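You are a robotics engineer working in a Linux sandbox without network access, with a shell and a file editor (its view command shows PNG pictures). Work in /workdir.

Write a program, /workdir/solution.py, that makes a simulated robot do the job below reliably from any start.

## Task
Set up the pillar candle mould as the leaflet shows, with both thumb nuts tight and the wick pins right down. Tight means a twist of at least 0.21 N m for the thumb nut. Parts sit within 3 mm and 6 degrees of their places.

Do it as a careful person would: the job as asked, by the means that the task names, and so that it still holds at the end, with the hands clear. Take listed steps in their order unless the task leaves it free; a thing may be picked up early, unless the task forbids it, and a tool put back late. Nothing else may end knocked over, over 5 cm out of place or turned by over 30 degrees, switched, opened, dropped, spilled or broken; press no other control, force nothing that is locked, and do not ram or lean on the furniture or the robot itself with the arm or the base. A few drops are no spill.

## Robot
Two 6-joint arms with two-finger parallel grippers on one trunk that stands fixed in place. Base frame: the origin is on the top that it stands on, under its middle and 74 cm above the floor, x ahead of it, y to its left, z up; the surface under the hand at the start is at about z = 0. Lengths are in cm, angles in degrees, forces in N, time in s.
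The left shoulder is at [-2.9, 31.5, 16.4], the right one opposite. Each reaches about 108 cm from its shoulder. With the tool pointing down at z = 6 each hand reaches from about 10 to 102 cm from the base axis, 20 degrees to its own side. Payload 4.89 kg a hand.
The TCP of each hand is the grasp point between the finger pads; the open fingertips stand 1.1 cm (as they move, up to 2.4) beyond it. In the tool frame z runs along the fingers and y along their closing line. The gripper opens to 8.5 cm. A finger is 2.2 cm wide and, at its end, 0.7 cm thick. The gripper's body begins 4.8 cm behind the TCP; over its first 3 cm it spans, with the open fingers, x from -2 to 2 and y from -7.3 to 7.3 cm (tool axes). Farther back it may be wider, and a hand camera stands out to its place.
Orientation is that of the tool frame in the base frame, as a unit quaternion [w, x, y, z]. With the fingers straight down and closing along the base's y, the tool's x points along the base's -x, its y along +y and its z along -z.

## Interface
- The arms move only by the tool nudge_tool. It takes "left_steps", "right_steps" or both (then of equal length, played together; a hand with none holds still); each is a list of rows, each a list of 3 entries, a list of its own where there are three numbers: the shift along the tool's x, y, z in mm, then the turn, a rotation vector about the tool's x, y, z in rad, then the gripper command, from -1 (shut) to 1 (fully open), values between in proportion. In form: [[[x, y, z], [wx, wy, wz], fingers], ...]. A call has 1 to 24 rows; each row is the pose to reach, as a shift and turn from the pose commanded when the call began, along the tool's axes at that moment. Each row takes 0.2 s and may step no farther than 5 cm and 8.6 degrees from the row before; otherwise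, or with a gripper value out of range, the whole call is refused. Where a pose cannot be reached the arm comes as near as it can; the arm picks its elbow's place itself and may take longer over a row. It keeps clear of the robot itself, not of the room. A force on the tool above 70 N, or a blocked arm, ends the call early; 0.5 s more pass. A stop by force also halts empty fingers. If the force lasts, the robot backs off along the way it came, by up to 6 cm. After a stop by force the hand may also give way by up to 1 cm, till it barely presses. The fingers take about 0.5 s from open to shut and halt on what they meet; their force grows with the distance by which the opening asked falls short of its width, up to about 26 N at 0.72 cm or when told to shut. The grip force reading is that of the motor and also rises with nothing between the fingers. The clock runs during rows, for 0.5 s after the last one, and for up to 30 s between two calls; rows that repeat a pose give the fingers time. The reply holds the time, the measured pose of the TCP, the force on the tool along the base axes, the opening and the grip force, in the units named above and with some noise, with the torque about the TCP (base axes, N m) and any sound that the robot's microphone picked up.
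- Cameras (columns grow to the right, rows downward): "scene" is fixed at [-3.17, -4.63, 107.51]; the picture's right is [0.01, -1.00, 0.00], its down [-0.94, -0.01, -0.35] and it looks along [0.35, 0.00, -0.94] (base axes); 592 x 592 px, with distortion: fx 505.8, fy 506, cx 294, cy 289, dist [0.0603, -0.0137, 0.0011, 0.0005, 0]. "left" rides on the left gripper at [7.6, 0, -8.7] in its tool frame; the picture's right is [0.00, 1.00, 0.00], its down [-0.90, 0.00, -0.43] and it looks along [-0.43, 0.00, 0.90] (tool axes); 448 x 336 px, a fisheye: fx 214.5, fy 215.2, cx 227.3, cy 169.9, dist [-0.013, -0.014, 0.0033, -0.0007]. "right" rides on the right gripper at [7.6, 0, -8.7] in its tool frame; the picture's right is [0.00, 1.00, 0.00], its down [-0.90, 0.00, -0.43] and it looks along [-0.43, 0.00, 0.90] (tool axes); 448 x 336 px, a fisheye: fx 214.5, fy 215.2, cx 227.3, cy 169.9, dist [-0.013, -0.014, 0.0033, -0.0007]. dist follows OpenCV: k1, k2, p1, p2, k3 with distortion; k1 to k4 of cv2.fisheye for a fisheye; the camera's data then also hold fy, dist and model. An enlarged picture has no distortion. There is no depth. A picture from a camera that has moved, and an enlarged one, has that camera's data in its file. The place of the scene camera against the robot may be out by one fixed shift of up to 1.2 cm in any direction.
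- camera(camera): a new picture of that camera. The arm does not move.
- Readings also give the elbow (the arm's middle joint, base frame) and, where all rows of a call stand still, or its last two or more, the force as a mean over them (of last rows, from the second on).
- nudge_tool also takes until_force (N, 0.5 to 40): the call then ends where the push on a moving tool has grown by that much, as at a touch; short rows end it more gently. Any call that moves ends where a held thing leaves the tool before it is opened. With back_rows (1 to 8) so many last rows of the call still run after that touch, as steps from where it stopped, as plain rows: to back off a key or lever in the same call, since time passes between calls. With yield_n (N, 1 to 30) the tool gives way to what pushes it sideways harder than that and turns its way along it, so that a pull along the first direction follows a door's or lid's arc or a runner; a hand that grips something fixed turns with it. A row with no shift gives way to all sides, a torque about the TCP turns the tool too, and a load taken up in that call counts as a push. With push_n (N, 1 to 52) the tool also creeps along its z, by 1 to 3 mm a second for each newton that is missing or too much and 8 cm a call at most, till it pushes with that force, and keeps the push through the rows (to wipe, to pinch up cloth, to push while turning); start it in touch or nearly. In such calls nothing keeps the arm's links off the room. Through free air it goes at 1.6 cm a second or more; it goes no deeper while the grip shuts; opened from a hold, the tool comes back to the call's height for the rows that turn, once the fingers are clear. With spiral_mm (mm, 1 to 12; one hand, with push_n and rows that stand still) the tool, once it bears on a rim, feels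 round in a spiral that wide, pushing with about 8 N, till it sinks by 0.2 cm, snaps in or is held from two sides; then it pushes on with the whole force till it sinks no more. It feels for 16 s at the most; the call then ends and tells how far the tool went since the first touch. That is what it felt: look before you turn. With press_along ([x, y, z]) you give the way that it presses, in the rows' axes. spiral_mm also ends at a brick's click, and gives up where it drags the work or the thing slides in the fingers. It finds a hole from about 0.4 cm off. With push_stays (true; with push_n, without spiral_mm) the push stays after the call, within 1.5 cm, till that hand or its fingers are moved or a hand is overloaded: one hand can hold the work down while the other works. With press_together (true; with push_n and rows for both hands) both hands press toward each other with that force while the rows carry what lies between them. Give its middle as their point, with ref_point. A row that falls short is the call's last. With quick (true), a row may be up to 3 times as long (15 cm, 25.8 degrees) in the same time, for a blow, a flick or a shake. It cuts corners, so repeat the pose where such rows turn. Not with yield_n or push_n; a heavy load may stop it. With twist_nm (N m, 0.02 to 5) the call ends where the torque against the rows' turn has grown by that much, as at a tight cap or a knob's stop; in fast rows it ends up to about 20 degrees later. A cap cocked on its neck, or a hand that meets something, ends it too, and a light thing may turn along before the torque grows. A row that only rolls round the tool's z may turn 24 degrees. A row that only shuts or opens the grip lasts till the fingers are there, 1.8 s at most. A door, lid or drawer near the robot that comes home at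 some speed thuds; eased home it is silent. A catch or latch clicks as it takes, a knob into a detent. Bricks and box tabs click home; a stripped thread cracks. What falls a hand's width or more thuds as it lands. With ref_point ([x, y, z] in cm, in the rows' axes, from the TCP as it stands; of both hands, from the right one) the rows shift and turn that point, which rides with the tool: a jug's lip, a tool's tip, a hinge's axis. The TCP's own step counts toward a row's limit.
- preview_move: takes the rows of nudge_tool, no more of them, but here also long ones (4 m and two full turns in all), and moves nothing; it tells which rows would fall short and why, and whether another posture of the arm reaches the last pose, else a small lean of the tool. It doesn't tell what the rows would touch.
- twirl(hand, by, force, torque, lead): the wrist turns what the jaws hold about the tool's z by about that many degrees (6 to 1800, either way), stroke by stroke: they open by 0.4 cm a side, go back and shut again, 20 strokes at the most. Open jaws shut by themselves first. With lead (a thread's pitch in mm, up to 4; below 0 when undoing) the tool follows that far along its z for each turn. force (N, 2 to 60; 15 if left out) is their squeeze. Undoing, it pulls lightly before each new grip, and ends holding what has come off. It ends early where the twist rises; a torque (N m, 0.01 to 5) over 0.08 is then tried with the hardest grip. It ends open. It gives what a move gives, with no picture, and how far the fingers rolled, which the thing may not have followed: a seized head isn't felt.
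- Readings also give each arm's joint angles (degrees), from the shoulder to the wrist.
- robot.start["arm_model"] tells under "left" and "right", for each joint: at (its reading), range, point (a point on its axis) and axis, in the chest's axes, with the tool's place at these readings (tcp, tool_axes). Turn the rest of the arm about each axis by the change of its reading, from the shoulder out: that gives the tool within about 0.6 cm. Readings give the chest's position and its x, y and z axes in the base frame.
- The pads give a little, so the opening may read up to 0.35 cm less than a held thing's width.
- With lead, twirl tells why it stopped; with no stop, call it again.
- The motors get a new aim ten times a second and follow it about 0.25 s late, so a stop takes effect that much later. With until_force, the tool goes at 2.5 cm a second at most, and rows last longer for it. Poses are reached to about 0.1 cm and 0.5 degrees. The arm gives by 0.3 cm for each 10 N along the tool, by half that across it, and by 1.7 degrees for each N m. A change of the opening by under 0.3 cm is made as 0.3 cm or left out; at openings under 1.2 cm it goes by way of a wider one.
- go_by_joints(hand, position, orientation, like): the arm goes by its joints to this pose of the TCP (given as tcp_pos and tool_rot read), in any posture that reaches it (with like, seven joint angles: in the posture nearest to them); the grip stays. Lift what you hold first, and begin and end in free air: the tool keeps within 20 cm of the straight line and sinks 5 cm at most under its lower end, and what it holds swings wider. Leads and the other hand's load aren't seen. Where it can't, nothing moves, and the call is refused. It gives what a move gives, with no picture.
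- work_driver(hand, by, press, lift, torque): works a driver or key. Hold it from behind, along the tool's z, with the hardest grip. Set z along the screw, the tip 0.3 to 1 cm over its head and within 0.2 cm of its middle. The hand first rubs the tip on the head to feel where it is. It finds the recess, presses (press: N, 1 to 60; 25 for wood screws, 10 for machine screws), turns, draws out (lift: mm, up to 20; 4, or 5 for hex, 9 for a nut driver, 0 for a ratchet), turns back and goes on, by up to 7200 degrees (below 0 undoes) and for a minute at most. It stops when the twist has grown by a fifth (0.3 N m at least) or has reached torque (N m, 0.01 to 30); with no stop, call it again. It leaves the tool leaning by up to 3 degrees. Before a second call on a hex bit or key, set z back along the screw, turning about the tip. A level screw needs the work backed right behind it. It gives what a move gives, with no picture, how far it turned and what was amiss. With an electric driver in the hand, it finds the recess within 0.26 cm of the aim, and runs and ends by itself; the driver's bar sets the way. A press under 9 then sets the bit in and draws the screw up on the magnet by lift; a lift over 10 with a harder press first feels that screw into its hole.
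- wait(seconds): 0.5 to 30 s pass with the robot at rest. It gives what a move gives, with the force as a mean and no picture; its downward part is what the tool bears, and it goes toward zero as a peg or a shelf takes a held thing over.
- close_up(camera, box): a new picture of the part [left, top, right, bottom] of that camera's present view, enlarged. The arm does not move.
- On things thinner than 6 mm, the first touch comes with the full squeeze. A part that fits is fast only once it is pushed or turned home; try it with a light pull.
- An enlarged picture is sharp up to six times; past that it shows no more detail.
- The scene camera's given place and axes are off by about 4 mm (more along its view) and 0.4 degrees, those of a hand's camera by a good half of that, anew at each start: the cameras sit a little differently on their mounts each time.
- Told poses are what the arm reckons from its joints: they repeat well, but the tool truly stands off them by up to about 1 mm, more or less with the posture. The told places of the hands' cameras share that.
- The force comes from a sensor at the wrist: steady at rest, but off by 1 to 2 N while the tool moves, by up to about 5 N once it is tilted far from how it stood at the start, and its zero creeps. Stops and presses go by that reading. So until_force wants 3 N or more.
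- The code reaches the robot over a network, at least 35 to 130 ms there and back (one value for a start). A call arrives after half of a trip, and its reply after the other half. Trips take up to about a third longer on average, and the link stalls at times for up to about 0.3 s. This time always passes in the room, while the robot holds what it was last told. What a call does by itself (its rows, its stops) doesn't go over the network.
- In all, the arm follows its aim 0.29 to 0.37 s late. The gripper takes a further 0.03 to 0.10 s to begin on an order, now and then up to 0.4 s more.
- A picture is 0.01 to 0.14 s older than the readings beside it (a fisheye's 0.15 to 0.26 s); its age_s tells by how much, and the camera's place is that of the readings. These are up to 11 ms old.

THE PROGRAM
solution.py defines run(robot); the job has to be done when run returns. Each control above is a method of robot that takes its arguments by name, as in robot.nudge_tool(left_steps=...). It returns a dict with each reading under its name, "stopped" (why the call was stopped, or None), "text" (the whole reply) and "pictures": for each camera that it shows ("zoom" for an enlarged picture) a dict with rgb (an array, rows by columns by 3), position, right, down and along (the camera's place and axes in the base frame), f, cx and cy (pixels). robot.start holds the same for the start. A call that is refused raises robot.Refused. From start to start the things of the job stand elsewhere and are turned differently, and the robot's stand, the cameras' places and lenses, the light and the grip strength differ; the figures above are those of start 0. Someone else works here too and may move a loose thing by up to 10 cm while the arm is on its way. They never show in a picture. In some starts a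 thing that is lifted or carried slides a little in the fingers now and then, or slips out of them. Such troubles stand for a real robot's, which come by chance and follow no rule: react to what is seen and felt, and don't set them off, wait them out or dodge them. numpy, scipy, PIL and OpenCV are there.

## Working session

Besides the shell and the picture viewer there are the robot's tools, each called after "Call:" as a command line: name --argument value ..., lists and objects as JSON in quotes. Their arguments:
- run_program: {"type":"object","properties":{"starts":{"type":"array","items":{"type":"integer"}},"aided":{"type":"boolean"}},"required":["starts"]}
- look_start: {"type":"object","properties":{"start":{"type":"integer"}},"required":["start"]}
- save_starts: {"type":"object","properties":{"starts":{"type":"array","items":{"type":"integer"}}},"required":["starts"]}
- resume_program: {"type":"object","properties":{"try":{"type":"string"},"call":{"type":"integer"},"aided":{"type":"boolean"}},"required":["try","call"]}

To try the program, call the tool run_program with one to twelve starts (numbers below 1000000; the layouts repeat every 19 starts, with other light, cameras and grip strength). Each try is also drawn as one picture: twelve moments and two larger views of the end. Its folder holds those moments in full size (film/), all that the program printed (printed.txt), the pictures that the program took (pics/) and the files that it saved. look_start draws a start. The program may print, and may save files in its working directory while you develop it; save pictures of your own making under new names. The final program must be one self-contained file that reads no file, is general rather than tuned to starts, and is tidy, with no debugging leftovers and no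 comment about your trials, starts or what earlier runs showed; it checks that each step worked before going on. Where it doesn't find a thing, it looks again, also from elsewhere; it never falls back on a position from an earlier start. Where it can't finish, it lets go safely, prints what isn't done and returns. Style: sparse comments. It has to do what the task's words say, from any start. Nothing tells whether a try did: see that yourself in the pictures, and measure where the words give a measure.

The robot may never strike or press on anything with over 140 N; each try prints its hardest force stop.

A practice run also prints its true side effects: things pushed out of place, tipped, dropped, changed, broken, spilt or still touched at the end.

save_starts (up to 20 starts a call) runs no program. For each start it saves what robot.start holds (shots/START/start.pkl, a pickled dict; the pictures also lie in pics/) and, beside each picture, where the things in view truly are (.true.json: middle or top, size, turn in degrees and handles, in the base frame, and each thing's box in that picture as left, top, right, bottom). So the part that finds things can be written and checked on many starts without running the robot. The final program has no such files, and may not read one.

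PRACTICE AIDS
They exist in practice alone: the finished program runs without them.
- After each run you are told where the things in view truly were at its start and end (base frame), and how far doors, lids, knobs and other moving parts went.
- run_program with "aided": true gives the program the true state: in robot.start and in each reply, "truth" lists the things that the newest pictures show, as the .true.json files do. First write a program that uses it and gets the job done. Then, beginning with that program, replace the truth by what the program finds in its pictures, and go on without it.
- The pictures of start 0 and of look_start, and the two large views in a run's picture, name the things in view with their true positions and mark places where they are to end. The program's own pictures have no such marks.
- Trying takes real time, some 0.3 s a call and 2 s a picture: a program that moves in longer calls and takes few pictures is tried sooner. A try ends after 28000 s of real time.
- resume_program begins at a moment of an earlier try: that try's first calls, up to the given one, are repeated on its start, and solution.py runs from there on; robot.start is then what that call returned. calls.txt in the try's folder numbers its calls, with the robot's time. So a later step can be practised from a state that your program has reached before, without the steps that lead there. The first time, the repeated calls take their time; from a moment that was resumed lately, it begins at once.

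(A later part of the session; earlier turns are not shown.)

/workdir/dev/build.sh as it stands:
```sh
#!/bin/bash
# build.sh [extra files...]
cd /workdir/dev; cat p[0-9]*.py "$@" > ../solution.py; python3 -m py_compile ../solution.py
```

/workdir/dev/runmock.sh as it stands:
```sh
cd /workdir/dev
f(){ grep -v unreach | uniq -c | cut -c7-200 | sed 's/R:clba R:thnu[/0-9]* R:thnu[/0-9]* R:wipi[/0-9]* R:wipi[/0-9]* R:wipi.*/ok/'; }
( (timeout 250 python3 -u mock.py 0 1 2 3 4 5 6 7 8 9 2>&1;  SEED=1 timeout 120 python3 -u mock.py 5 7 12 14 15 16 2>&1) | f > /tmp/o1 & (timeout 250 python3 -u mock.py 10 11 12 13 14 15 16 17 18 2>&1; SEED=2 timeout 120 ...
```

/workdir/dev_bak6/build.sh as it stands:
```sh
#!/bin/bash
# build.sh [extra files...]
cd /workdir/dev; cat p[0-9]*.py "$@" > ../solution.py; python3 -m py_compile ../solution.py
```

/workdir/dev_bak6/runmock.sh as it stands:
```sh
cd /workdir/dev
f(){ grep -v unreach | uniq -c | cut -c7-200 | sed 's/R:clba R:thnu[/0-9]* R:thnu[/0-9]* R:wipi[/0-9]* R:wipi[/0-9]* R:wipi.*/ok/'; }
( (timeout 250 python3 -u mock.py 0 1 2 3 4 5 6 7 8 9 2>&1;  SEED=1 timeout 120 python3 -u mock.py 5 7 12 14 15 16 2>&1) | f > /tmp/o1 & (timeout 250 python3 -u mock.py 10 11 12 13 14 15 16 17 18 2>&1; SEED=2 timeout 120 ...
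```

```bash
cd /workdir && cat dev/p7_bench.py
```

```text
# ---------------------------------------------------------------- the bench

TABLE = (6, 58, -66, 66)
AREAS = {"mould base": (16, 48, -22, 26), "leaflet": (48, 70, -18, 18), "basket": (48, 72, 26, 58),
         "tube board": (22, 46, 10, 50), "clamp board": (22, 46, -48, -6),
         "left": (8, 56, 0, 64), "right": (8, 56, -64, 10)}
# All but the last on the left keep that arm's shoulder from sweeping over the table.
LOOKOUTS = {"left": [(38, 2, 0), (36, 13, 90), (30, 14, 135), (48, 11, 60), (38, 32, 0), (32, 40, 140)],
            "right": [(38, -28, 0), (32, -16, -90), (30, -30, -140), (36, -2, 0), (40, -42, -60)]}
PARKS = {"left": [(50, 34, 36), (42, 34, 36), (42, 26, 40)], "right": [(32, -42, 34), (34, -36, 34), (36, -29, 36)]}
SURE = 0.42     # the score from which a thing counts as found
THERE = 0.29    # the score from which it counts as still there
SAG = 3.5       # room to leave under what is carried


class Bench:
    """What stands where, and the ways to move and look among it."""

    def __init__(self, robot):
        self.robot = robot
        self.arms = self.left, self.right = Arm(robot, "left"), Arm(robot, "right")
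        self.arm = self.left        # the one at work
        balls = beads([link for arm in self.arms for link in arm.linkage.chain(arm.q)[1]])
        self.span = [min(balls[:, 1] - balls[:, 3]) - 1.5, max(56, *(balls[:, 1] + balls[:, 3] + 1.5))]
        self.base, self.bar = make_base(), make_bar()
        self.seals = [make_seal(*m[:3]) for m in MOULDS]
        self.tubes = [make_tube(*m[:3]) for m in MOULDS]
        self.nuts = [make_nut() for _ in STUDS]
        self.pins = [make_pin() for _ in MOULDS]
        self.parts = [*self.seals, *self.tubes, self.bar, *self.nuts, *self.pins]
        self.boards = [make_tube_board(), make_clamp_board()]
        self.props = [make_leaflet(), make_basket(), *self.boards]

    @property
    def idle(self):
        return self.right if self.arm is self.left else self.left

    def known(self, *but):
        return [t for t in (self.base, *self.parts, *self.props)
                if t.pose is not None and t not in (*but, self.arm.load)
                and (t.seat is None or self.base.pose is not None)]

    def loose(self, *but):
        return [t for t in self.known(*but) if t.width and t.seat is None]

    def blinds(self, *but):
        held = [self.arm.load] if self.arm.load not in (None, *but) else []
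        return [(t.pose, h) for t in self.known(*but) + held for h, _ in t.solids]

    def solids(self, *but):
        """What not to touch. The room is as wide as the arms stood at first, or as the boards tell."""
        things = [(t.pose, h, margin if t.seat is None else 0.05)
                  for t in self.known(*but) for h, margin in t.solids]
        middles = [t.pose[1, 3] + y for t, y in zip(self.boards, (-29, 29)) if t.pose is not None]
        ends = self.span + ([max(middles) - 65, min(middles) + 67] if middles else [])
        return fixtures(round(min(ends)), round(max(ends))) + things + self.idle.solids()

    def gaps(self, points, *but):
        """How far each point is from the nearest known thing."""
        return np.min([h.distance(apply(inv(t.pose), points)) for t in self.known(*but) for h, _ in t.solids]
                      + [np.full(len(points), np.inf)], axis=0)

    def put_at(self, thing, T):
        """Note a thing's pose; what is seated goes with the base."""
        thing.pose = T
        if thing is self.base:
            for t in self.parts:
                if t.seat is not None:
                    t.pose = T @ t.seat

    def route(self, A, B, load=None, slack=0.0):
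        """A free way between two tool poses with a load (thing, grip), as low as may be."""
        arm, solids = self.arm, self.solids(load and load[0])

        def room(path, extra=0.0):
            return arm.clearance(path, solids, load and load[0].width, load, extra)

        def rise(T, level, detour):
            outward, inward = unit([(T[:3, 3] - arm.linkage.shoulder) * [1, 1, 0], [36 - T[0, 3], -T[1, 3], 0]])
            need = min(-slack, room([T]) - 0.1)
            for step in [0 * Z] + [k * way for k in (6, 12, 20) for way in (-T[:3, 2], outward, inward)]:
                P = pose(step) @ T
                top = shift(z=max(0, level - P[2, 3])) @ P
                leg = [T] + between(T, P) + between(P, top) + between(top, pose(detour * inward) @ top)
                if room(leg[-1:]) >= 0 and room(leg) >= need:
                    return leg

        if room([B]) < -0.5 or arm.linkage.joints(A) is None:
            return None
        for lift, detour in [(k, 0) for k in (0, 2, 4, 7, 10, 14, 19, 25)] + [(10, 14), (19, 14)]:
            up, down = [rise(T, min(A[2, 3], B[2, 3]) + lift, detour) for T in (A, B)]
            if up and down:
                extra, sag = (0.8, SAG if load else 0) if lift < 19 else (0.2, 0)
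                for across in arm.swings(up[-1], down[-1]):
                    if room(across, extra) >= 0 and (not sag or room([shift(z=-sag) @ T for T in across]) >= -1):
                        return up + across + down[::-1]
        return None

    def travel(self, *choices):
        """Go to the first of these poses that there is a way to; tells whether there was."""
        arm = self.arm
        load = arm.load and (arm.load, arm.grip)
        for slack, via, B in product((0, 0.45), (False, True), choices):
            legs = [self.route(arm.aloft if via else arm.tool, B, load, slack)]
            if via and legs[0]:
                legs.insert(0, self.route(arm.tool, arm.aloft, load, slack))
            if all(legs) and (slack or arm.manages(sum(legs, []))):
                arm.parked = False
                arm.trail += sum(legs, [])
                for leg in legs:
                    arm.follow(leg, 2.5 if load else 4.0)
                return True
        return False

    def reach(self, *choices):
        if not self.travel(*choices):
            raise Mishap(f"no free way for the {self.arm.side} arm")

    def park(self):
        """Get the arm out of the way, if need be back along the way that it came."""
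        arm = self.arm
        while not arm.parked:
            if self.travel(*[upright(at) for at in PARKS[arm.side]]):
                arm.opening, arm.parked, arm.trail = OPEN, True, []
                return arm.fingers(OPEN)
            back, arm.trail = arm.trail[:-40:-1], arm.trail[:-39]
            back = back and between(arm.tool, back[0]) + back
            if not back or arm.clearance(back, self.solids()) < -0.9:
                raise Mishap(f"no free way for the {arm.side} arm")
            arm.follow(back, 2.0)

    def use(self, arm):
        """Make room for this arm to work."""
        self.arm = self.right if arm is self.left else self.left
        self.park()
        self.arm = arm
        if not arm.calibrated and self.base.pose is not None:
            self.calibrate()

    def calibrate(self):
        """Find how the hand camera sits, from views of the base with the wrist rolled."""
        arm, base, views = self.arm, self.base, []
        at = np.r_[base.pose[:2, 3].clip((24, -12), (38, 10)), 24]
        for yaw in (0, 100, -100):
            self.reach(upright(at, yaw * arm.linkage.sign))
            arm.rest()
            views.append(arm.look(base, base.pose))
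        T, mount, quality = fit_mount(base.shape, base.resting(base.pose, 0), views, self.blinds(base))
        if quality < 0.35:
            base.lose(refuted=True)
            raise Mishap("the base isn't where it was")
        self.put_at(base, T)
        arm.mount, arm.calibrated = mount, True

    def watch(self, thing, spread, reaches=(0.6, 0.25, 0.1), axes=np.eye(3)):
        """Look at a thing where it is expected; gives its pose and the score of the fit."""
        view = self.arm.look(thing, thing.pose, reaches[0] + 0.2)
        return fit(thing.shape, thing.pose, [view], spread, reaches, self.blinds(thing), axes)

    def update(self, thing, doubt=0.4):
        """Take a closer look at a thing that rests somewhere."""
        flat = thing.level(thing.pose)
        spin = 12 * doubt if thing.bounds.half.max() < 8 else 3 * doubt
        if flat is not None:
            self.put_at(thing, flat)
            spin *= thing.fold != ROUND or abs(flat[2, 2]) < 0.5
            T, quality = self.watch(thing, (doubt, doubt, 0.12, 0.1, 0.1, spin))
        else:
            spread = (doubt, doubt, doubt, spin, spin, spin * (thing.fold < 12))
            T, quality = self.watch(thing, spread, axes=thing.pose[:3, :3])
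        if quality < THERE:
            thing.lose(refuted=True)
            raise Mishap(f"the {thing.name} isn't where it was")
        self.put_at(thing, T)

    def review(self, thing):
        """See that the things round this one haven't been moved."""
        view = self.arm.panorama()
        near = [t for t in self.loose(thing) if norm(t.middle - thing.middle) < 20]
        gone = [t for t in near if sight(t, t.pose, view, self.blinds(t)) > 0.7 and
                fit(t.shape, t.pose, [view], (0.3, 0.3, 0.2, 2, 2, 3), (0.5, 0.2), self.blinds(t))[1] < 0.27]
        for t in gone:
            t.lose(refuted=True)
        if gone:
            raise Mishap(f"the {gone[0].name} isn't where it was")

    def glance(self, lookouts, height=33):
        """Wide views from those of these (x, y, yaw) that the arm can get to."""
        if not self.arm.load:
            self.arm.opening = OPEN
        return [Sketch(self.arm.panorama()) for x, y, yaw in lookouts
                if self.travel(upright((x, y, height), yaw))]

    def afloat(self, thing, T):
        """How far a thing at pose T is from resting on anything; below zero it is sunk in."""
        if thing in self.pins and T[2, 2] > 0.9:    # it stands in a hole
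            return 0.0
        points = apply(T, thing.shape.sparse[:, :3])
        return min(points[:, 2].min(), self.gaps(points, thing).min() if thing.width else np.inf)

    def rested(self, thing, T):
        """T lowered or raised onto what is under it, if that is near."""
        P = shift(z=-np.clip(self.afloat(thing, T), -0.9, 0.9)) @ T
        return P if abs(self.afloat(thing, P)) < 0.1 else T

    def doubt(self, thing, T):
        """What speaks against a pose: it rests on nothing, or was found wrong before."""
        misfit = max(0, abs(self.afloat(thing, T)) - 0.2) if thing.width else 0
        return 0.8 * misfit + 0.1 * sum(thing.alike(T, P, 1.0, 15) for P in thing.refuted)

    def identify(self, things, sketches, area=None, fallen=False):
        """Give these things the poses that the views bear out best, each to one thing only.
        Gives those of them that want a closer look."""
        finds, unsure = [], []
        for name in dict.fromkeys(t.name for t in things if t.pose is None and sketches):
            same = [t for t in things if t.name == name and t.pose is None]
            where = area or AREAS.get(name, AREAS[self.arm.side])
            spots = spot(same[0], sketches, where, self.known(), self.doubt, len(same), fallen)
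            finds += [(quality, T, t) for quality, T in spots for t in same]
        for quality, T, thing in sorted(finds, key=lambda f: -f[0]):
            middle = apply(T, thing.bounds.centre)
            taken = thing.width and any(h.distance(apply(inv(t.pose), middle)) < 0.3
                                        for t in self.known() if t.width for h in t.shape.hulls)
            if thing.pose is None and quality > (0.28 if thing.colour else SURE) and not taken:
                self.put_at(thing, self.rested(thing, T))
                if quality < 0.6 and not thing.colour:
                    unsure.append(thing)
        return unsure

    def above(self, point):
        """The place nearest to this point that the hand can look down from."""
        shoulder = self.arm.linkage.shoulder[:2]
        out = point[:2] - shoulder
        return np.clip(shoulder + unit(out) * max(norm(out), 29), (12, -46), (46, 52))

    def confirm(self, things):
        """Look from nearer by whether these things are there."""
        for thing in things:
            at, sign = (*self.above(thing.middle), 24), self.arm.linkage.sign
            if self.travel(*[upright(at, yaw * sign) for yaw in (0, 60, 120, -60)]):
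                self.arm.rest()
                view, blinds = self.arm.look(thing, thing.pose, 1.5), self.blinds(thing)
                T, quality = fit(thing.shape, thing.pose, [view], (0.4, 0.4, 0.2, 2, 2, 5), blinds=blinds)
                if quality < 0.35 and sight(thing, T, view, blinds) > 0.7:
                    thing.lose(refuted=True)

    def survey(self):
        """Look over this arm's side of the table."""
        arm, lookouts = self.arm, LOOKOUTS[self.arm.side]
        props, parts = (self.props[:3], self.parts[:6]) if arm is self.left else (self.props[3:], self.parts[6:])
        sketches = self.glance(lookouts[:3])
        self.identify([self.base, props[-1]], sketches)
        self.right.parked = False   # the board tells how much room that arm has
        self.use(arm)
        for sketch in sketches:
            sketch.view.mount = arm.mount
        props[-1].pose = None       # to be found again with the camera calibrated
        self.identify(props, sketches)
        if arm is self.left:
            sketches += self.glance(lookouts[3:-1])
            self.identify(props, sketches)
        self.confirm(self.identify(parts, sketches))
        if any(t.pose is None for t in (self.base, *parts)):
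            self.identify([self.base, *parts], sketches + self.glance(lookouts[len(sketches):]))

    def search(self, thing):
        """Look for a thing round where it was, and then all over the table."""
        arm, sketches = self.arm, []
        if thing.last is not None:
            x, y = thing.last[:2]
            sketches = self.glance([(*self.above(thing.last), yaw * arm.linkage.sign) for yaw in (0, 120, -110)], 26)
            self.identify([thing], sketches, (max(x - 15, 6), min(x + 15, 64), y - 15, y + 15), bool(thing.width))
        for lookouts in LOOKOUTS[arm.side][:3], LOOKOUTS[arm.side][3:]:
            if thing.pose is None:
                sketches += self.glance(lookouts)
                self.identify([thing], sketches, TABLE)
```

```bash
cd /workdir && sed -n 1,330p dev/p8_job.py
```

```text
# ---------------------------------------------------------------- the job

HOVER = 5.0     # how far the hand stands off a grip before it goes in
PLAY = 1.2      # how much wider than a thing the fingers open
PITCHES = (0, *[s * p for p in (10, 20, 30, 45, 55, 70, 90, 120, 135, 150, 165) for s in (1, -1)], 180)
ATTEMPTS = 24
THREAD = 1.0    # mm a turn
SNUG, TIGHT = 0.15, 0.33    # N m
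DROP = 1.0      # how far short of home a pin is let go


def grip_for(thing, pitch):
    """The thing's pose in the tool frame when the hand takes it with this lean."""
    if abs(pitch) > 90:     # for one that is upside down
        return grip_for(thing, np.sign(pitch) * 180 - pitch) @ thing.flip
    if abs(pitch) == 45 and thing.kind == "pin":    # for one that lies
        return inv(upright((0, 0, SHANK), 0, pitch) @ shift(-0.3 * np.sign(pitch), 0, -tip(thing.width)))
    corner = 0.9 * np.clip(pitch / 30, -1, 1)
    rise = (1.1 - abs(corner)) * np.sin(np.radians(abs(pitch)))
    depth = np.clip(abs(pitch) / 45 - 1, 0, 1) * min(1.2, thing.width / 2 - 0.3)
    return inv(upright((0, 0, thing.low + rise), 0, pitch) @ shift(corner, 0, depth - tip(thing.width)))


def grips(thing):
    """All the grips on a thing with their costs, the cheapest first."""
    variants = [(0, np.eye(4))]
    if thing.name == "hexagonal tube":      # across its corners, for when it lies
        variants += [(6, turn(Z, 30))]
    if thing.kind == "bar":
        variants += [(3, shift(4)), (3, shift(-4))]
    options = [(abs(p) / 20 + max(0, abs(p) - 45) / 5 + cost, grip_for(thing, p) @ variant)
               for p, (cost, variant) in product(PITCHES, variants)]
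    if thing.kind == "tube":                # less deep, for when it lies against an edge
        options += [(cost + 1, shift(z=0.9) @ grip) for cost, grip in options if 60 < lean(grip) < 100]
    return cheapest(options)


def cheapest(options):
    return sorted(options, key=lambda option: option[0])


def lean(grip):
    """The angle between a held thing's axis and the fingers."""
    return angle(grip[:3, 2], -Z)


class Job(Bench):
    def __init__(self, robot):
        super().__init__(robot)
        self.tries = 0          # attempts so far in this step
        self.troubles = 0       # mishaps in this step
        self.misses = 0         # tries to seat the held thing
        self.chance = np.random.default_rng(0)
        # For each part: where it sits on the base, and how far above that it begins to go in.
        xs = [m[3] for m in MOULDS]
        self.goals = {self.bar: (shift(z=RIM), STUD - RIM)}
        self.goals.update({t: (shift(x, 0, PLATE - RECESS), RECESS) for t, x in zip(self.seals, xs)})
        self.goals.update({t: (shift(x, 0, RIM - TUBE), 1.3) for t, x in zip(self.tubes, xs)})
        self.goals.update({t: (shift(x, 0, STUD - NUT / 2), NUT / 2) for t, x in zip(self.nuts, STUDS)})
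        self.goals.update({t: (shift(x, 0, RIM + BAR - SHANK + DROP), SHANK - DROP)
                           for t, x in zip(self.pins, xs)})

    def ease(self, thing, T, grip, solids, extra=0.0):
        """The room that the hand has to take or leave a thing at T; below zero it isn't free."""
        tool, itself = T @ inv(grip), [(T, h, 0.02) for h in thing.shape.hulls]
        way = [tool @ shift(z=-k) for k in np.arange(0, HOVER + 0.5)] + [shift(z=3) @ tool]
        room = self.arm.clearance(way, solids + itself, thing.width + PLAY, extra=extra)
        return min(room, self.arm.clearance([tool], solids, thing.width, extra=extra)) if room >= 0 else room

    def ways(self, thing, place, grip, but=(), count=1):
        """Of the poses that are the same as this place, the best for this grip, as (cost, pose)."""
        options = []
        if thing.fold >= 12 and abs(place[2, 2]) < 0.99:    # so that one of them has the fingers level
            place = place @ turn(Z, np.degrees(np.arctan2(place[2, 1], place[2, 0])))
        for T in [place @ S for S in thing.twins]:
            tool = T @ inv(grip)
            q = self.arm.linkage.joints(tool) if tool[2, 2] < -0.45 else None
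            if q is not None:
                options.append((angle(tool[:3, 2], -Z) / 20 + (abs(q[5]) / 150) ** 2
                                + self.chance.random() * max(0, self.troubles - 1) / 2, T))
        solids, found = self.solids(thing, *but), []
        for cost, T in cheapest(options):
            if len(found) >= count and cost > found[count - 1][0]:
                break
            room = self.ease(thing, T, grip, solids)
            if room >= 0:
                found = cheapest(found + [(cost + 1 / (room + 0.5) - 1 / 3.5, T)])
        return found[:count]

    def seatings(self, thing, grip):
        if lean(grip) > (50 if thing in self.pins else 35):
            return []
        return self.ways(thing, self.base.pose @ self.goals[thing][0], grip, count=3)

    def plans(self, thing, to_seat, but=()):
        """Ways (cost, pose, grip) to take a thing, the best first."""
        found = []
        for least, grip in grips(thing):
            while found and found[0][0] < least:
                yield found.pop(0)
            takes = self.ways(thing, thing.pose, grip, but, 3)
            if takes and to_seat:
                least += min([5] + [cost for cost, _ in self.seatings(thing, grip)])
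            found = cheapest(found + [(cost + least, T, grip) for cost, T in takes])
        yield from found

    def plan(self, thing, to_seat):
        """The best (pose, grip) to take a thing with that the arm can get to and away from."""
        arm = self.arm
        for _, T, grip in islice(self.plans(thing, to_seat), 24):
            arm.opening, tool, load = thing.width + PLAY, T @ inv(grip), (thing, grip)
            hover, lifted = tool @ shift(z=-HOVER), self.lifted(tool, load)
            there = self.route(arm.tool, hover)
            back = there and self.route(lifted, arm.aloft, load)
            if back and arm.manages(there + between(hover, shift(z=-0.2) @ tool) + between(tool, lifted) + back):
                return T, grip
        return None

    def fetch(self, thing, due):
        """Pick up a thing, or else a part that is in the way of it."""
        arms = sorted(self.arms, key=lambda a: norm(thing.middle - a.linkage.shoulder) - 15 * (a is self.arm))
        for arm in arms:
            self.use(arm)
            plan = self.plan(thing, thing is due)
            if plan:
                return self.take(thing, *plan)
            ideal = list(islice(self.plans(thing, False, self.loose()), 3))
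            for t in self.loose(thing):
                solids = [(t.pose, *solid) for solid in t.solids]
                if any(self.ease(thing, T, grip, solids) < 0 for _, T, grip in ideal):
                    plan = self.plan(t, False)
                    if plan:
                        return self.take(t, *plan)
        for arm in arms:
            self.use(arm)
            if self.shove(thing):
                return
        thing.lose()
        raise Mishap(f"the hands can't get at the {thing.name}")

    def slides(self, thing):
        """Free shifts over the table for a thing: those after which it can be gripped, and others."""
        lies = abs(thing.pose[2, 2]) < 0.8
        rolls = lies and thing.fold == ROUND
        bearings = (0, 180) if lies and (thing is self.bar or thing is self.tubes[0]) else range(0, 360, 20)
        along = unit(thing.pose[:3, 2] * [1, 1, 0]) if lies else X
        points, found = apply(thing.pose, thing.shape.sparse[::3, :3]), []
        for bearing in bearings:
            way, options = apply(turn(Z, bearing), along), []
            for k in range(1, 17):
                if self.gaps(points + k * way + 0.3 * Z, thing).min() < -0.1:
                    break
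                end = thing.middle + k * way
                inside = min(end[0] - 17, 52 - end[0], *[norm((end - a.linkage.shoulder)[:2]) - 27 for a in self.arms])
                room = min(self.gaps(end[None] * [1, 1, 0] + 6 * Z, thing)[0], 10) + min(inside, 0)
                cost = k / 8 - room + 4 * (rolls and bearing % 180 > 0) + self.chance.random() * self.tries / 2
                options += [(cost, k * way)] * (k > 1)
            found += cheapest(options)[::3]
        steps = [step for _, step in cheapest(found)]
        best = (s for s in steps[:40] if any(self.ways(thing, pose(s) @ thing.pose, grip) for _, grip in grips(thing)))
        return list(islice(best, 5)), steps[:8]

    def strokes(self, thing, step, on_top):
        """Free paths for the shut fingertips to shift a thing, from behind it or pressing on it."""
        arm, solids, way = self.arm, self.solids(thing), unit(step)
        itself = [(thing.pose, h, 0.02) for h in thing.shape.hulls]
        spots = {"bar": [(x, 0, BAR / 2) for x in (0, 8, -8)], "pin": [(0, 0, PIN - 0.9)]}
        yaws = (heading(self.base.pose) + np.arange(0, 360, 30) if on_top
                else np.degrees(np.arctan2(way[1], way[0])) + np.arange(0, 360, 45))
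        for spot in apply(thing.pose, np.array(spots.get(thing.kind, [thing.bounds.centre]))):
            ray = spot + np.arange(0, 16, 0.05)[:, None] * (Z if on_top else -way)
            distance = thing.shape.hulls[-1].distance(apply(inv(thing.pose), ray))
            at = ray[np.argmax(distance > (0.1 if on_top else 1.7))]
            for pitch, rise, yaw in product((0, 20, -20, 35, -35, 50, -50), [0] if on_top else (-0.2, 0.3), yaws):
                tool = upright(at + rise * Z, yaw, pitch) @ shift(np.sign(pitch), 0, -tip(0))
                path = [shift(z=2.5) @ tool, tool]
                if arm.clearance(path, solids + itself * (not on_top), 0) >= 0:
                    path += between(tool, pose(step + 0.6 * way * (not on_top)) @ tool, 0.7)
                    if arm.clearance(path, solids, 0) >= 0:
                        yield path

    def shove(self, thing):
        """Shift a thing that can't be gripped into the open; tells whether there was a way."""
        arm = self.arm
        manners = [True] if thing is self.bar and abs(thing.pose[2, 2]) < 0.8 else [False, True]
        for steps in self.slides(thing):
            for on_top, step in product(manners, steps):
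                for path in islice(self.strokes(thing, step, on_top), 3):
                    arm.opening = 0
                    there = self.route(arm.tool, path[0])
                    back = there and self.route(self.lifted(path[-1], None), arm.aloft)
                    if back and arm.manages(there + path) and self.travel(path[0]):
                        if on_top:
                            arm.feel(shift(z=-1) @ path[1], 4)
                            arm.press(-Z, 7, 3)
                            arm.play(between(arm.tool, pose(step) @ arm.tool, 0.7), push_n=7,
                                     press_along=(-arm.tool[2, :3]).tolist())
                        elif not arm.feel(path[1], 4):
                            arm.feel(path[-1])
                        thing.pose = pose(step) @ thing.pose
                        thing.lose()
                        self.lift()
                        return True
        return False

    def approach(self, thing, T, grip):
        """Bring the open fingers round a thing, looking at it on the way."""
        arm = self.arm
        thing.pose, arm.opening = T, thing.width + PLAY
        back = T @ inv(grip) @ shift(z=-HOVER)
        self.reach(shift(z=max(0, 15 - back[2, 3])) @ back, back)
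        arm.rest()
        self.update(thing)
        if self.troubles < 4 and thing.seat is None:
            self.review(thing)
        for away in (HOVER, 0):
            if self.ease(thing, thing.pose, grip, self.solids(thing), -0.15) < -0.6:
                raise Mishap(f"no room round the {thing.name}")
            tool = thing.pose @ inv(grip)
            arm.go(tool @ shift(z=-max(away, 3)), 2.0)
            if not away and arm.feel(tool) and apart(arm.tool, tool)[0] > 0.3:
                raise Mishap(f"the fingers met something by the {thing.name}")
            arm.rest()
            self.update(thing, 0.2)
        if thing in self.nuts and thing.seat is None and self.afloat(thing, thing.pose) < -0.35:
            thing.lose(refuted=True)
            raise Mishap("the thumb nut lies the other way up")
        arm.go(thing.pose @ inv(grip))
        if apart(arm.tool, thing.pose @ inv(grip))[0] > 0.35:
            raise Mishap(f"the hand fell short of the {thing.name}")

    def take(self, thing, T, grip):
        arm = self.arm
        self.approach(thing, T, grip)
        arm.load, arm.grip, thing.seat, self.misses = thing, grip, None, 0
        arm.fingers(0)
        self.lift()

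    def lifted(self, tool, load):
        """The first pose straight above this one where the hand and its load are clear."""
        arm, solids, gap = self.arm, self.solids(load and load[0]), load and load[0].width
        poses = [shift(z=k) @ tool for k in np.arange(1.5, 13)]
        poses[1:] = takewhile(lambda T: arm.clearance([T], [], gap, load) >= 0, poses[1:])
        return next((T for T in poses if arm.clearance([T], solids, gap, load, 0.3) >= 0), poses[0])

    def lift(self):
        arm = self.arm
        arm.go(self.lifted(arm.tool, arm.load and (arm.load, arm.grip)), 1.2)

    def regard(self, trust=-1.0):
        """See how the held thing sits in the fingers; tells whether it was seen.
        A new pose has to score better by trust than the one that is known."""
        arm, thing = self.arm, self.arm.load
        arm.rest()
        width = thing.width if lean(arm.grip) < 90 else 2 * thing.bounds.half[1]
        squash = np.diag([1, min(1, arm.gap / width) if thing in self.seals else 1, 1, 1])
        pads, spin = arm.tool @ shift(z=1.5), 1.5 * (thing.fold != ROUND)

        def attempt(view, slip, spread, reaches, handicap):
            T, quality = fit(thing.shape, pads @ slip @ inv(pads) @ thing.pose @ squash, [view], spread,
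                             reaches, self.blinds(thing), pads[:3, :3], pads[:3, 3])
            return quality - handicap, T @ inv(squash)

        view, wide = arm.look(thing, thing.pose, 1.2), ((0.6, 0.1, 0.6, 2, 12, spin), (1.2, 0.6, 0.25, 0.1), 0.05)
        fits = [attempt(view, np.eye(4), (0.2, 0.1, 0.2, 1.2, 3, spin), (0.5, 0.25, 0.1), 0),
                attempt(view, np.eye(4), *wide), attempt(view, np.eye(4), wide[0], (), -trust)]
        if max(quality for quality, _ in fits) < 0.45:
            view = arm.look(thing, thing.pose, 4.0)
            fits += [attempt(view, shift(x, 0, z) @ turn(Y, tilt), *wide)
                     for x, z, tilt in product((0, -1, 1), (0, 1.2, 2.4), (0, -16, 16, -32, 32))]
        quality, T = max(fits, key=lambda f: f[0])
        if quality > THERE:
            thing.pose, arm.grip = T, inv(arm.tool) @ T
        return quality > THERE

    def release(self):
        """Let go and draw back."""
        arm, thing = self.arm, self.arm.load
        arm.load = None
        arm.fingers(max(arm.gap, thing.width) + PLAY)
        arm.go(arm.tool @ shift(z=-HOVER), 1.5)
        arm.rest()

    def aim(self, thing, seat):
        """Look at what a part goes into; gives the pose of its seat."""
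        self.update(self.base, 0.3)
        if thing in self.pins:
            T, quality = self.watch(self.bar, (0.1, 0.1, 0.1, 0.3, 0.3, 0.3), (0.3, 0.1))
            if quality > SURE:
                return T @ inv(self.bar.seat) @ seat
        return self.base.pose @ seat

    def insert(self, thing, T):
        """Line the held thing up over its seat and push it home."""
        arm, entry, pin = self.arm, self.goals[thing][1], thing in self.pins
        seat = inv(self.base.pose) @ T
        aside = shift(*self.chance.normal(size=2) * 0.04 * self.misses)
        self.misses += 1
        for again in range(5):
            seen = self.regard(0.12 if pin and again else -1)    # a pin's tip hardly shows against the bar
            T = self.aim(thing, seat)
            if not seen or self.ease(thing, T, arm.grip, self.solids(), -0.15) < -0.6:
                raise Mishap(f"the {thing.name} has shifted in the fingers")
            tool = aside @ shift(z=entry + 0.35) @ T @ inv(arm.grip)
            distance, degrees = apart(tool @ arm.grip, thing.pose)
            arm.go(tool, 1.0)
            if distance < 0.15 and degrees < 1.0:
                break
        arm.feel(shift(z=-entry - (0.35 if pin else 0.75)) @ tool, 4 if pin else 6)
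        for force in {"seal": (15, 30, 48), "tube": (15, 30, 48), "pin": ()}.get(thing.kind, (8,)):
            arm.press(-Z, force)
            if not 0.2 < thing.pose[2, 3] - T[2, 3] < max(entry - 0.1, 0.45):
                break
        slid = 1.5 if thing in self.tubes else 0.5      # the fingers may give way on it
        if not -slid < thing.pose[2, 3] - T[2, 3] < (5.0 if pin else 0.26):
            raise Mishap(f"the {thing.name} didn't go in")
        self.release()
        if not self.check(thing, seat):
            raise Mishap(f"the {thing.name} isn't seated")

    def check(self, thing, seat):
        """Look whether a thing is on this seat, and note where it is."""
        pin, T = thing in self.pins, self.base.pose @ seat
        thing.pose = T
        thing.pose, quality = self.watch(thing, (0.2, 0.2, 0.6 if pin else 0.3, 2, 2, 3 * (thing.fold != ROUND)))
        if quality < 0.36:
            thing.lose()
        elif thing.alike(thing.pose, T, DROP + 0.4 if pin else 0.3, 5) and thing.pose[2, 3] < T[2, 3] + 0.3:
```

```bash
cd /workdir && sed -n 331,600p dev/p8_job.py; cat dev/x_log.py dev/x_drop.py
```

```text
            thing.pose, thing.seat = T, seat
            self.base.distant = self.base.distant.plus(thing.distant, seat)
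        return thing.seat is not None

    def check_under(self, thing):
        """Look whether a nut or pin that slipped out over its seat has dropped onto it."""
        seat, at = self.goals[thing][0], thing.last * [1, 1, 0]
        if norm((at - (self.base.pose @ seat)[:3, 3])[:2]) < 1.0 and not self.arm.load:
            self.arm.opening = 4
            if self.travel(*[upright(at + 19 * Z, yaw) for yaw in (0, 45, -45, 90, -90)]):
                self.arm.rest()
                self.check(thing, seat)

    def free_places(self, thing):
        """Spots with room all round, nearest first."""
        spots = np.mgrid[24:50:2.0, -20:52:2.0, :1].reshape(3, -1).T
        spots = spots[[min(norm((p - a.linkage.shoulder)[:2]) for a in self.arms) > 29 for p in spots]]
        room, radius = np.full(len(spots), 11.0), min(norm(thing.bounds.half[:2]), 5)
        for t in self.known():
            for hull, _ in t.solids:
                distance = hull.distance(apply(inv(t.pose), spots + Z * hull.centre[2] * (t.width is None)
                                               + Z * t.middle[2] * (t.width is not None)))
                if t is self.boards[0]:
                    spots[distance < 0, 2] = BOARD
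                    distance = np.where(np.abs(distance) > radius, np.inf, 0)
                room = np.minimum(room, distance)
        cost = norm(spots - thing.middle, axis=1) / 8 - room
        return [spots[k] for k in np.argsort(cost) if room[k] > radius + 2.5]

    def restings(self, thing):
        """Free places for the held thing, as upright as the grip allows.
        Gives the pose to let it go at, and whether it will stay like that."""
        arm = self.arm
        spots = self.free_places(thing)[:120]
        spots = spots[:40:4] if self.tries < 3 and not self.troubles else self.chance.permutation(spots)[:14]
        tilts = {"pin": (87, -87, 60, -60), "tube": (0, 90, -90), "bar": [0]}.get(thing.kind, (0, 30, -30, 60, -60, 180))
        for tilt, fall, at in product(tilts, [0] if thing in self.tubes else (0, 1.5, 3, 4.5), spots):
            options = []
            for yaw in range(0, 360, 30):
                T = pose(at) @ turn(Z, yaw) @ turn(Y, tilt) @ pose(-thing.bounds.centre)
                T = thing.resting(T, at[2])
                tool = T @ inv(arm.grip)
                q = arm.linkage.joints(tool) if tool[2, 2] < -0.45 + fall / 16 else None
                if q is not None:
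                    options.append((apart(arm.tool, tool)[1] + abs(q[5]) / 2, T))
            pitch = 120 if tilt == 180 else 45 if abs(tilt) > 80 else 0
            regrips = [grip_for(thing, p) for p in {pitch, -pitch}]
            topples = 0 < abs(tilt) < 80
            for _, T in cheapest(options):
                if (self.ease(thing, shift(z=max(0, fall - 0.6)) @ T, arm.grip, self.solids()) > 0.5
                        and (topples or self.troubles > 3 or any(self.ways(thing, T, grip) for grip in regrips))):
                    yield shift(z=fall) @ T, not (topples or fall)

    def set_down(self):
        """Put the held thing on a free spot, or at worst on what is under it."""
        arm, thing = self.arm, self.arm.load
        height = 1.5 if self.regard() else 5
        for T, stays in islice(self.restings(thing), 8):
            if self.travel(shift(z=height) @ T @ inv(arm.grip)):
                if self.regard():
                    arm.go(shift(z=0.8) @ T @ inv(arm.grip), 1.0)
                arm.feel(shift(z=-0.6) @ T @ inv(arm.grip), 4)
                self.release()
                thing.pose = T
                return self.update(thing) if stays and not self.misses else thing.lose()
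        if self.troubles > 5:
            arm.feel(shift(z=-arm.tool[2, 3]) @ arm.tool, 4)
            self.release()
            thing.lose()
        raise Mishap(f"no free place for the {thing.name}")

    def locate(self, thing):
        """Make sure that this thing, the base, and whatever went missing have a pose."""
        if not self.arm.load and thing.last is None and thing.pose is None:
            self.use(self.left if thing in self.parts[:6] else self.right)
        for t in (self.base, *self.parts):
            needed = t in (self.base, thing)
            if t.pose is None and t.last is not None and t.kind in ("nut", "pin"):
                self.check_under(t)
            if t.pose is None and (needed or t.last is not None):
                self.search(t)
                if t.pose is None and needed and not self.arm.load:
                    self.use(self.idle)
                    self.search(t)
                if t.pose is None and needed:
                    raise Mishap(f"the {t.name} is nowhere to be seen")
                t.last = None

    def install(self, thing):
        """One attempt to get a part onto its seat; tells whether it is there."""
        self.locate(thing)
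        if thing.seat is not None:
            return True
        if not self.arm.load:
            swept = [t for t in self.loose() if t.middle[2] > 3.5 and t.kind == "tube"
                     and any(norm((t.middle - a.linkage.shoulder)[:2]) < 23.5 for a in self.arms)]
            self.fetch(swept[0] if swept else thing, thing)
        if not self.arm.load:
            return False
        arm, entry = self.arm, self.goals[thing][1]
        for _, T in self.seatings(thing, arm.grip) if arm.load is thing and self.misses < 4 else ():
            if self.travel(shift(z=entry + 2) @ T @ inv(arm.grip)):
                self.insert(thing, T)
                return True
        self.set_down()
        return False

    def facing(self, thing, grip):
        """The pose of a seated thing that suits this grip, for an arm that has room there."""
        for arm in (self.right, self.left):
            self.use(arm)
            for _, T in self.ways(thing, thing.pose, grip):
                return T
        raise Mishap(f"no room round the {thing.name}")

    def twirl(self, turns, torque):
        """Turn what is between the fingers, for as long as it goes; tells whether it took the torque."""
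        arm, calls = self.arm, int(np.ceil(abs(turns) / 3.3))
        for _ in range(calls):
            arm.read(self.robot.twirl(hand=arm.side, by=360 * turns / calls, torque=torque,
                                      lead=THREAD * np.sign(turns)))
            arm.opening = arm.gap
            if arm.stopped:
                break
        return "torque asked" in (arm.stopped or "")

    def screw(self, nut, turns, torque):
        """Turn a nut on its stud; tells whether it has come down on the bar and taken the torque."""
        if not self.install(nut):
            return False
        grip, seat = grip_for(nut, 0), nut.seat
        self.approach(nut, self.facing(nut, grip), grip)
        arm, held = self.arm, self.twirl(turns, torque)
        arm.go(arm.tool @ shift(z=-HOVER), 1.5)
        arm.rest()
        self.update(self.base, 0.3)
        sunk = min(seat[2, 3] - RIM - BAR, np.inf if held else turns * THREAD / 10)
        nut.pose = shift(z=-sunk) @ self.base.pose @ seat
        nut.pose, quality = self.watch(nut, (0.1, 0.1, 0.4, 0.5, 0.5, 15))
        nut.seat = inv(self.base.pose) @ nut.pose
        if quality < SURE:
            nut.lose()
            raise Mishap("the thumb nut isn't on its stud")
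        if held and nut.seat[2, 3] > RIM + BAR + 0.38:
            self.unscrew(nut)
            raise Mishap("the thumb nut bound on its thread")
        return held

    def unscrew(self, nut):
        grip = grip_for(nut, 0)
        self.approach(nut, self.facing(nut, grip), grip)
        self.twirl(-3, 2 * TIGHT)
        self.arm.fingers(nut.width + PLAY)
        nut.seat = None

    def push_down(self, pin):
        """Press a pin home with the shut fingers; tells whether its head is on the bar."""
        if not self.install(pin):
            return False
        grip = inv(upright((0, 0, PIN)) @ shift(z=-tip(0)))
        pin.seat = shift(z=-DROP) @ self.goals[pin][0]
        pin.pose = self.base.pose @ pin.seat
        seat = inv(self.base.pose) @ self.facing(pin, grip)
        arm = self.arm
        arm.opening = 4
        self.reach(shift(z=4) @ self.base.pose @ seat @ inv(grip))
        arm.rest()
        T = self.aim(pin, seat)
        tool = T @ inv(grip)
        arm.fingers(0)
        arm.go(shift(z=2.2) @ tool, 1.0)
        arm.feel(shift(z=-0.4) @ tool)
        for force in (15, 30, 52):
            arm.press(-Z, force)
            short = arm.tool[2, 3] - tool[2, 3]
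            if short < 0.12:
                break
        arm.go(shift(z=4) @ tool, 1.5)
        arm.fingers(4)
        arm.rest()
        pin.pose = shift(z=short) @ T
        pin.pose, quality = self.watch(pin, (0.2, 0.2, 0.4, 2, 2, 0))
        if quality < THERE:
            pin.lose()
            raise Mishap("the wick pin isn't in its hole")
        if short > 0.2 or not pin.alike(pin.pose, T, 0.4, 6):
            pin.seat = None
            raise Mishap("the wick pin won't go right down")
        return True

    def recover(self):
        """Get the hand clear after a mishap."""
        arm = self.arm
        try:
            arm.rest()
        except Mishap:
            pass
        if not arm.load and arm.opening < 1:
            arm.fingers(arm.gap + 3)
        self.lift()

    def persist(self, what, action, *arguments):
        """Repeat an action till it tells that it has worked; tells whether it did."""
        troubled, self.troubles = False, 0
        for self.tries in range(ATTEMPTS):
            try:
                if troubled:
                    self.recover()
                troubled = False
                if action(*arguments):
                    return True
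            except (Mishap, self.robot.Refused) as mishap:
                print(f"{what}: {mishap}")
                troubled = True
                self.troubles += 1
        return False

    def begin(self, arm):
        self.use(arm)
        self.survey()
        return True

    def run_down(self, nut):
        """Turn a nut nearly down: drawn tight ahead of the other, it would lever the bar up."""
        return self.screw(nut, 6, SNUG) or nut.seat is not None

    def finish(self):
        if self.arm.load:
            self.set_down()
        self.park()
        return True

    def steps(self):
        first, second = self.nuts
        for arm in self.arms:
            yield "looking round", self.begin, arm
        for thing in [*self.seals, *self.tubes, self.bar, *self.nuts]:
            yield "placing the " + thing.name, self.install, thing
        yield "running a thumb nut down", self.run_down, first
        for nut, torque in [(second, SNUG), (first, TIGHT), (second, TIGHT), (first, TIGHT)]:
            yield "tightening the thumb nuts", self.screw, nut, 9.9, torque
        for pin, mould in zip(self.pins, MOULDS):
            yield f"setting the {mould[0]} tube's wick pin", self.push_down, pin


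def run(robot):
    job = Job(robot)
    steps = list(job.steps())
    while steps and job.persist(*steps[0]):
        steps.pop(0)
    if not job.persist("drawing back", job.finish):
        steps.append(("drawing back",))
    if steps:
        print("Not done: " + ", ".join(dict.fromkeys(step[0] for step in steps)) + ".")
    else:
        print("The mould is set up.")


# ---- dev only
import pickle, time, os, traceback
from PIL import Image
np.set_printoptions(precision=2, suppress=True, linewidth=170)
LOG = dict(n=0, truth=None, t=0, call=0, t0=time.time())
def things_of(r):
    t = r.get('truth')
    return (t['things'] if isinstance(t, dict) else t) or []
class Spy:
    def __init__(s, robot):
        s.r = robot; s.start = robot.start; s.Refused = robot.Refused
    def __getattr__(s, name):
        def f(**k):
            r = getattr(s.r, name)(**k); LOG['call'] += 1
            if 'truth' in r: LOG['truth'] = things_of(r)
            LOG['t'] = r.get('t', LOG['t'])
            side = k.get('hand') or ('left' if 'left_steps' in k else 'right')
            snd = {a: b for a, b in r.items() if 'sound' in a or 'hear' in a}
            odd = [l for l in r['text'].split('\n') if any(w in l for w in ('sound', 'thud', 'click', 'crack', 'heard'))]
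            if odd: say('!! sound', odd)
            if name == 'twirl' or r.get('stopped') or 'push_n' in k or 'twist_nm' in k or snd:
                say('   ', name, {a: b for a, b in k.items() if 'steps' not in a and a != 'press_along'}, '->', (r.get('stopped') or '')[:(200 if name == 'twirl' else 90)], '|',
                    ' '.join(l for l in r['text'].split('\n') if not l.startswith(('left_', 'right_', 'chest', 't:')))[:400] if name == 'twirl' else '', snd or '',
                    r.get(side + '_tcp_pos'), r.get(side + '_contact_force'), r.get(side + '_finger_gap'))
            return r
        return f
def say(*a):
    with open('log.txt', 'a') as f: print(f"[{LOG['call']} {LOG['t']:.0f}s]", *a, file=f)
_print = print
def print(*a, **k):
    _print(*a, **k)
    if 'file' not in k: say('!!', *a)
def show(T): return f"({T[0,3]:.2f},{T[1,3]:.2f},{T[2,3]:.2f}) y{heading(T):.0f} t{angle(T[:3,2],Z):.1f}"
def error(thing, T):
    tr = [t for t in (LOG['truth'] or []) if 'centre' in t and thing.name.split()[0] in t['name'] and thing.name.split()[-1] in t['name']]
    mid = apply(T, thing.bounds.centre)
    if not tr: return ''
    t = min(tr, key=lambda t: norm(mid - t['centre']))
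    return f"err {mid - t['centre']} tt{t.get('tilt', 0)}"
def overlay(views, items, k=1):
    LOG['n'] += 1
    for j, v in enumerate(views):
        im = np.ascontiguousarray(v.rgb.copy())
        for shape, T, blinds in items:
            t = trace(shape, T, v, 0, blinds)
            if t:
                for p, s in zip(t['uv'], agreement(t['offset'], t['strength'])):
                    cv2.circle(im, (int(p[0] * 16), int(p[1] * 16)), 14, (0, 255, 0) if s > .4 else (255, 0, 0), -1, cv2.LINE_AA, 4)
        Image.fromarray(im).save(f"v{LOG['n']:03d}_{j}.jpg", quality=80)
    return LOG['n']
def wrap(cls, name):
    def deco(g):
        f = getattr(cls, name); setattr(cls, name, lambda s, *a, **k: g(f, s, *a, **k))
    return deco
@wrap(Arm, 'look')
def _(f, s, *a, **k):
    LOG['view'] = f(s, *a, **k); return LOG['view']
@wrap(Bench, 'watch')
def _(f, s, thing, *a, **k):
    T, q = f(s, thing, *a, **k)
    say(f"#{overlay([LOG['view']], [(thing.shape, T, s.blinds(thing))])} watch", thing.name, show(T), f'q={q:.2f}', 'mv', np.array(apart(thing.pose, T)), error(thing, T))
    return T, q
@wrap(Job, 'regard')
def _(f, s, *a, **k):
    g = s.arm.grip; t = s.arm.load; r = f(s, *a, **k); T = t.pose
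    if t in s.seals:
        S_ = s.arm.tool @ np.diag([1, min(1, s.arm.gap / (t.width if lean(s.arm.grip) < 90 else 2 * t.bounds.half[1])), 1, 1]) @ inv(s.arm.tool); T = S_ @ T
    say(f"#{overlay([LOG['view']], [(t.shape, T, s.blinds(t))])} regard", t.name, show(T), f"q={score(t.shape, T, [LOG['view']], s.blinds(t)):.2f} gap {s.arm.gap}",
        'dg', untwist(inv(g) @ s.arm.grip) * [1, 1, 1, 57, 57, 57], error(t, T))
    return r
@wrap(Bench, 'identify')
def _(f, s, things, sketches, *a, **k):
    miss = [t for t in things if t.pose is None]; t0 = time.process_time(); res = f(s, things, sketches, *a, **k)
    views = [x.view for x in sketches]
    for t in miss:
        say('  identify', t.name, 'MISSING' if t.pose is None else f'{show(t.pose)} q={score(t.distant, t.pose, views, s.blinds(t), 1.5):.2f} ' + error(t, t.pose))
    if any(t.width for t in miss):
        say(f"#{overlay(views, [(t.distant, t.pose, s.blinds(t)) for t in s.known()])} identified cpu {time.process_time() - t0:.0f}", [t.name for t in res])
    return res
@wrap(Bench, 'calibrate')
def _(f, s):
    f(s); say('calibrated', s.arm.side, untwist(s.arm.mount) * [1, 1, 1, 57, 57, 57], show(s.base.pose), error(s.base, s.base.pose))
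@wrap(Job, 'take')
def _(f, s, thing, T, grip):
    say('TAKE', s.arm.side, thing.name, show(T), f'lean {lean(grip):.0f}'); return f(s, thing, T, grip)
@wrap(Job, 'insert')
def _(f, s, thing, T):
    say('INSERT', thing.name, show(T)); return f(s, thing, T)
@wrap(Job, 'set_down')
def _(f, s):
    say('SET DOWN', s.arm.load.name); return f(s)
@wrap(Job, 'shove')
def _(f, s, thing):
    m = thing.middle; r = f(s, thing); say('!! SHOVE', s.arm.side, thing.name, r, m, thing.last); return r
@wrap(Job, 'persist')
def _(f, s, what, *a):
    try: pickle.dump(dict(things=[(t.pose, t.seat, t.last) for t in (s.base, *s.parts, *s.props)], mounts=[(x.mount, x.calibrated, x.parked) for x in s.arms], arm=s.arm.side), open(f"state{LOG['call']}.pkl", 'wb'))
    except Exception: pass
    say('==', what, f"real {time.time() - LOG['t0']:.0f} cpu {time.process_time():.0f}"); return f(s, what, *a)
_run = run
def run(robot):
    try: _run(Spy(robot))
    except Exception: say(traceback.format_exc()); raise
    say('END', f"real {time.time() - LOG['t0']:.0f} cpu {time.process_time():.0f}")


# ---- dev only: forced drops
DROPS = dict(seal=0.35, tube=0.35, bar=0.7, nut=0.8, pin=0.8)
RNG = None
@wrap(Job, 'take')
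def _(f, s, thing, T, grip):
    global RNG
    if RNG is None: RNG = np.random.default_rng(int(np.asarray(s.robot.start['pictures']['scene']['rgb'])[::7, ::7].sum()))
    LOG['fuse'] = None
    if not getattr(thing, 'fell', 0) and RNG.random() < DROPS[thing.kind]:
        LOG['fuse'] = int(RNG.integers(8, 48))
    return f(s, thing, T, grip)
@wrap(Arm, 'play')
def _(f, s, rows, **o):
    if s.load and LOG.get('fuse') is not None and not o and apart(s.tool, rows[-1])[0] > 0.05:
        if LOG['fuse'] < len(rows):
            k = min(LOG['fuse'], len(rows) - 1); LOG['fuse'] = None; thing = s.load; thing.fell = 1
            if k > 5: f(s, rows[:k - 5]); rows = rows[k - 5:]; k = 5
            wide = float(2 * min(OPEN, s.gap + 1.0) / OPEN - 1)
            steps = [untwist(inv(s.tool) @ T) for T in rows[:k + 2]]
            steps = [[(d[:3] * 10).tolist(), d[3:].tolist(), -1 if i < k else wide] for i, d in enumerate(steps)]
            steps += [[*steps[-1][:2], wide]] * 2
            s.read(s.robot.nudge_tool(**{s.side + '_steps': steps}))
            say('!! FORCED DROP', thing.name, show(s.tool @ s.grip))
            return f(s, [s.tool] * 2)
        LOG['fuse'] -= len(rows)
    return f(s, rows, **o)
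@wrap(Job, 'steps')
def _(f, s):
    return [st for st in f(s) if 'tighten' not in st[0] and 'running' not in st[0]]
```

```bash
cd /workdir && dev/build.sh && bash dev/runmock.sh
```

```text
1 0 cpu 11 t 492 rose/10 hese/10 sqse rotu hetu sqtu ok
1 1 cpu 14 t 507 rose/10 hese sqse rotu hetu sqtu/30 ok
1 2 cpu 13 t 534 rotu/20 >(36,46) rose hese sqse rotu hetu sqtu ok
1 3 cpu 12 t 512 rotu/20 >(24,14) rose/20 hese sqse rotu hetu sqtu ok
1 4 cpu 12 t 539 rotu/30 >(34,50) rose/10 hese sqse rotu hetu sqtu ok
1 5 cpu 15 t 572 rotu/45 >(42,4) rose/30 hese sqse/10 rotu hetu sqtu/70 >(36,50) sqtu/45 >(36,50) sqtu ok
1 6 cpu 66 t 559 views2/3 rotu/45 >(24,6) rose/30 hese sqse/10 rotu hetu sqtu clba thnu thnu wipi/10 wipi/20 wipi/10
1 7 cpu 15 t 542 rose/20 hese sqse rotu/30 hetu sqtu/70 >(32,14) sqtu/30 ok
1 8 cpu 15 t 514 rotu/20 >(36,48) rose hese/30 sqse rotu hetu sqtu ok
1 9 cpu 13 t 522 rotu/30 >(24,14) rose/20 hese sqse rotu hetu sqtu ok
1 5 cpu 14 t 571 rotu/45 >(42,4) rose/30 hese sqse/10 rotu hetu sqtu/90 >(36,50) sqtu/45 >(36,50) sqtu ok
1 7 cpu 16 t 569 rose/20 hese sqse rotu/55 >(34,50) rotu hetu sqtu/45 >(32,14) sqtu ok
1 12 cpu 13 t 545 rotu/20 >(34,50) rose/10 hese sqse rotu hetu sqtu/45 >(40,50) sqtu ok
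1 14 cpu 14 t 568 rose/10 hese sqse rotu/45 >(24,10) rotu hetu sqtu/70 >(36,46) sqtu/45 >(36,46) sqtu ok
1 15 cpu 19 t 584 rose hese sqtu >(48,10) sqse rotu/70 >(36,46) rotu/45 >(36,46) rotu hetu sqtu ok
1 16 cpu 15 t 547 rose/45 >(30,16) rose hese sqse rotu/45 >(42,18) rotu hetu sqtu ok
1 10 cpu 15 t 599 rotu/10 >(24,16) rose/20 hese hetu >(34,20) sqse rotu hetu sqtu/70 >(30,20) sqtu/45 >(30,20) sqtu ok
1 11 cpu 11 t 526 rotu/20 >(36,42) rose hese sqse/10 rotu hetu sqtu ok
1 12 cpu 13 t 568 rotu/20 >(34,50) rose/10 hese sqse rotu hetu sqtu/70 >(40,50) sqtu/45 >(40,50) sqtu ok
1 13 cpu 12 t 522 rotu/10 >(36,46) rose hese sqse rotu hetu sqtu ok
1 14 cpu 14 t 568 rose/10 hese sqse rotu/55 >(24,10) rotu hetu sqtu/70 >(36,46) sqtu/45 >(36,46) sqtu ok
1 15 cpu 20 t 583 rose hese sqtu >(48,10) sqse rotu/70 >(36,46) rotu/45 >(36,46) rotu hetu sqtu ok
1 16 cpu 17 t 538 rose/45 >(30,16) rose hese sqse rotu/30 hetu sqtu ok
1 17 cpu 12 t 502 rose hese sqse rotu hetu sqtu ok
1 18 cpu 12 t 524 rotu >(36,48) rose/30 hese sqse rotu hetu sqtu ok
1 5 cpu 15 t 570 rotu/45 >(42,4) rose/30 hese sqse/10 rotu hetu sqtu/90 >(36,50) sqtu/45 >(36,50) sqtu ok
1 7 cpu 18 t 567 rose/20 hese sqse rotu/55 >(34,50) rotu hetu sqtu/45 >(32,14) sqtu ok
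1 12 cpu 14 t 547 rotu/20 >(34,50) rose/10 hese sqse rotu hetu sqtu/55 >(40,50) sqtu ok
1 14 cpu 16 t 589 rose/10 hese sqse rotu/70 >(24,10) rotu/45 >(24,10) rotu hetu sqtu/70 >(36,46) sqtu/45 >(36,46) sqtu ok
1 15 cpu 12 t 553 rose hese sqtu >(48,10) sqse rotu/45 >(36,46) rotu hetu sqtu ok
1 16 cpu 13 t 542 rose/45 >(30,16) rose hese sqse rotu/55 >(42,18) rotu hetu sqtu ok
```

```bash
cd /workdir && dev/build.sh x_log.py
```

```text
(no output)
```

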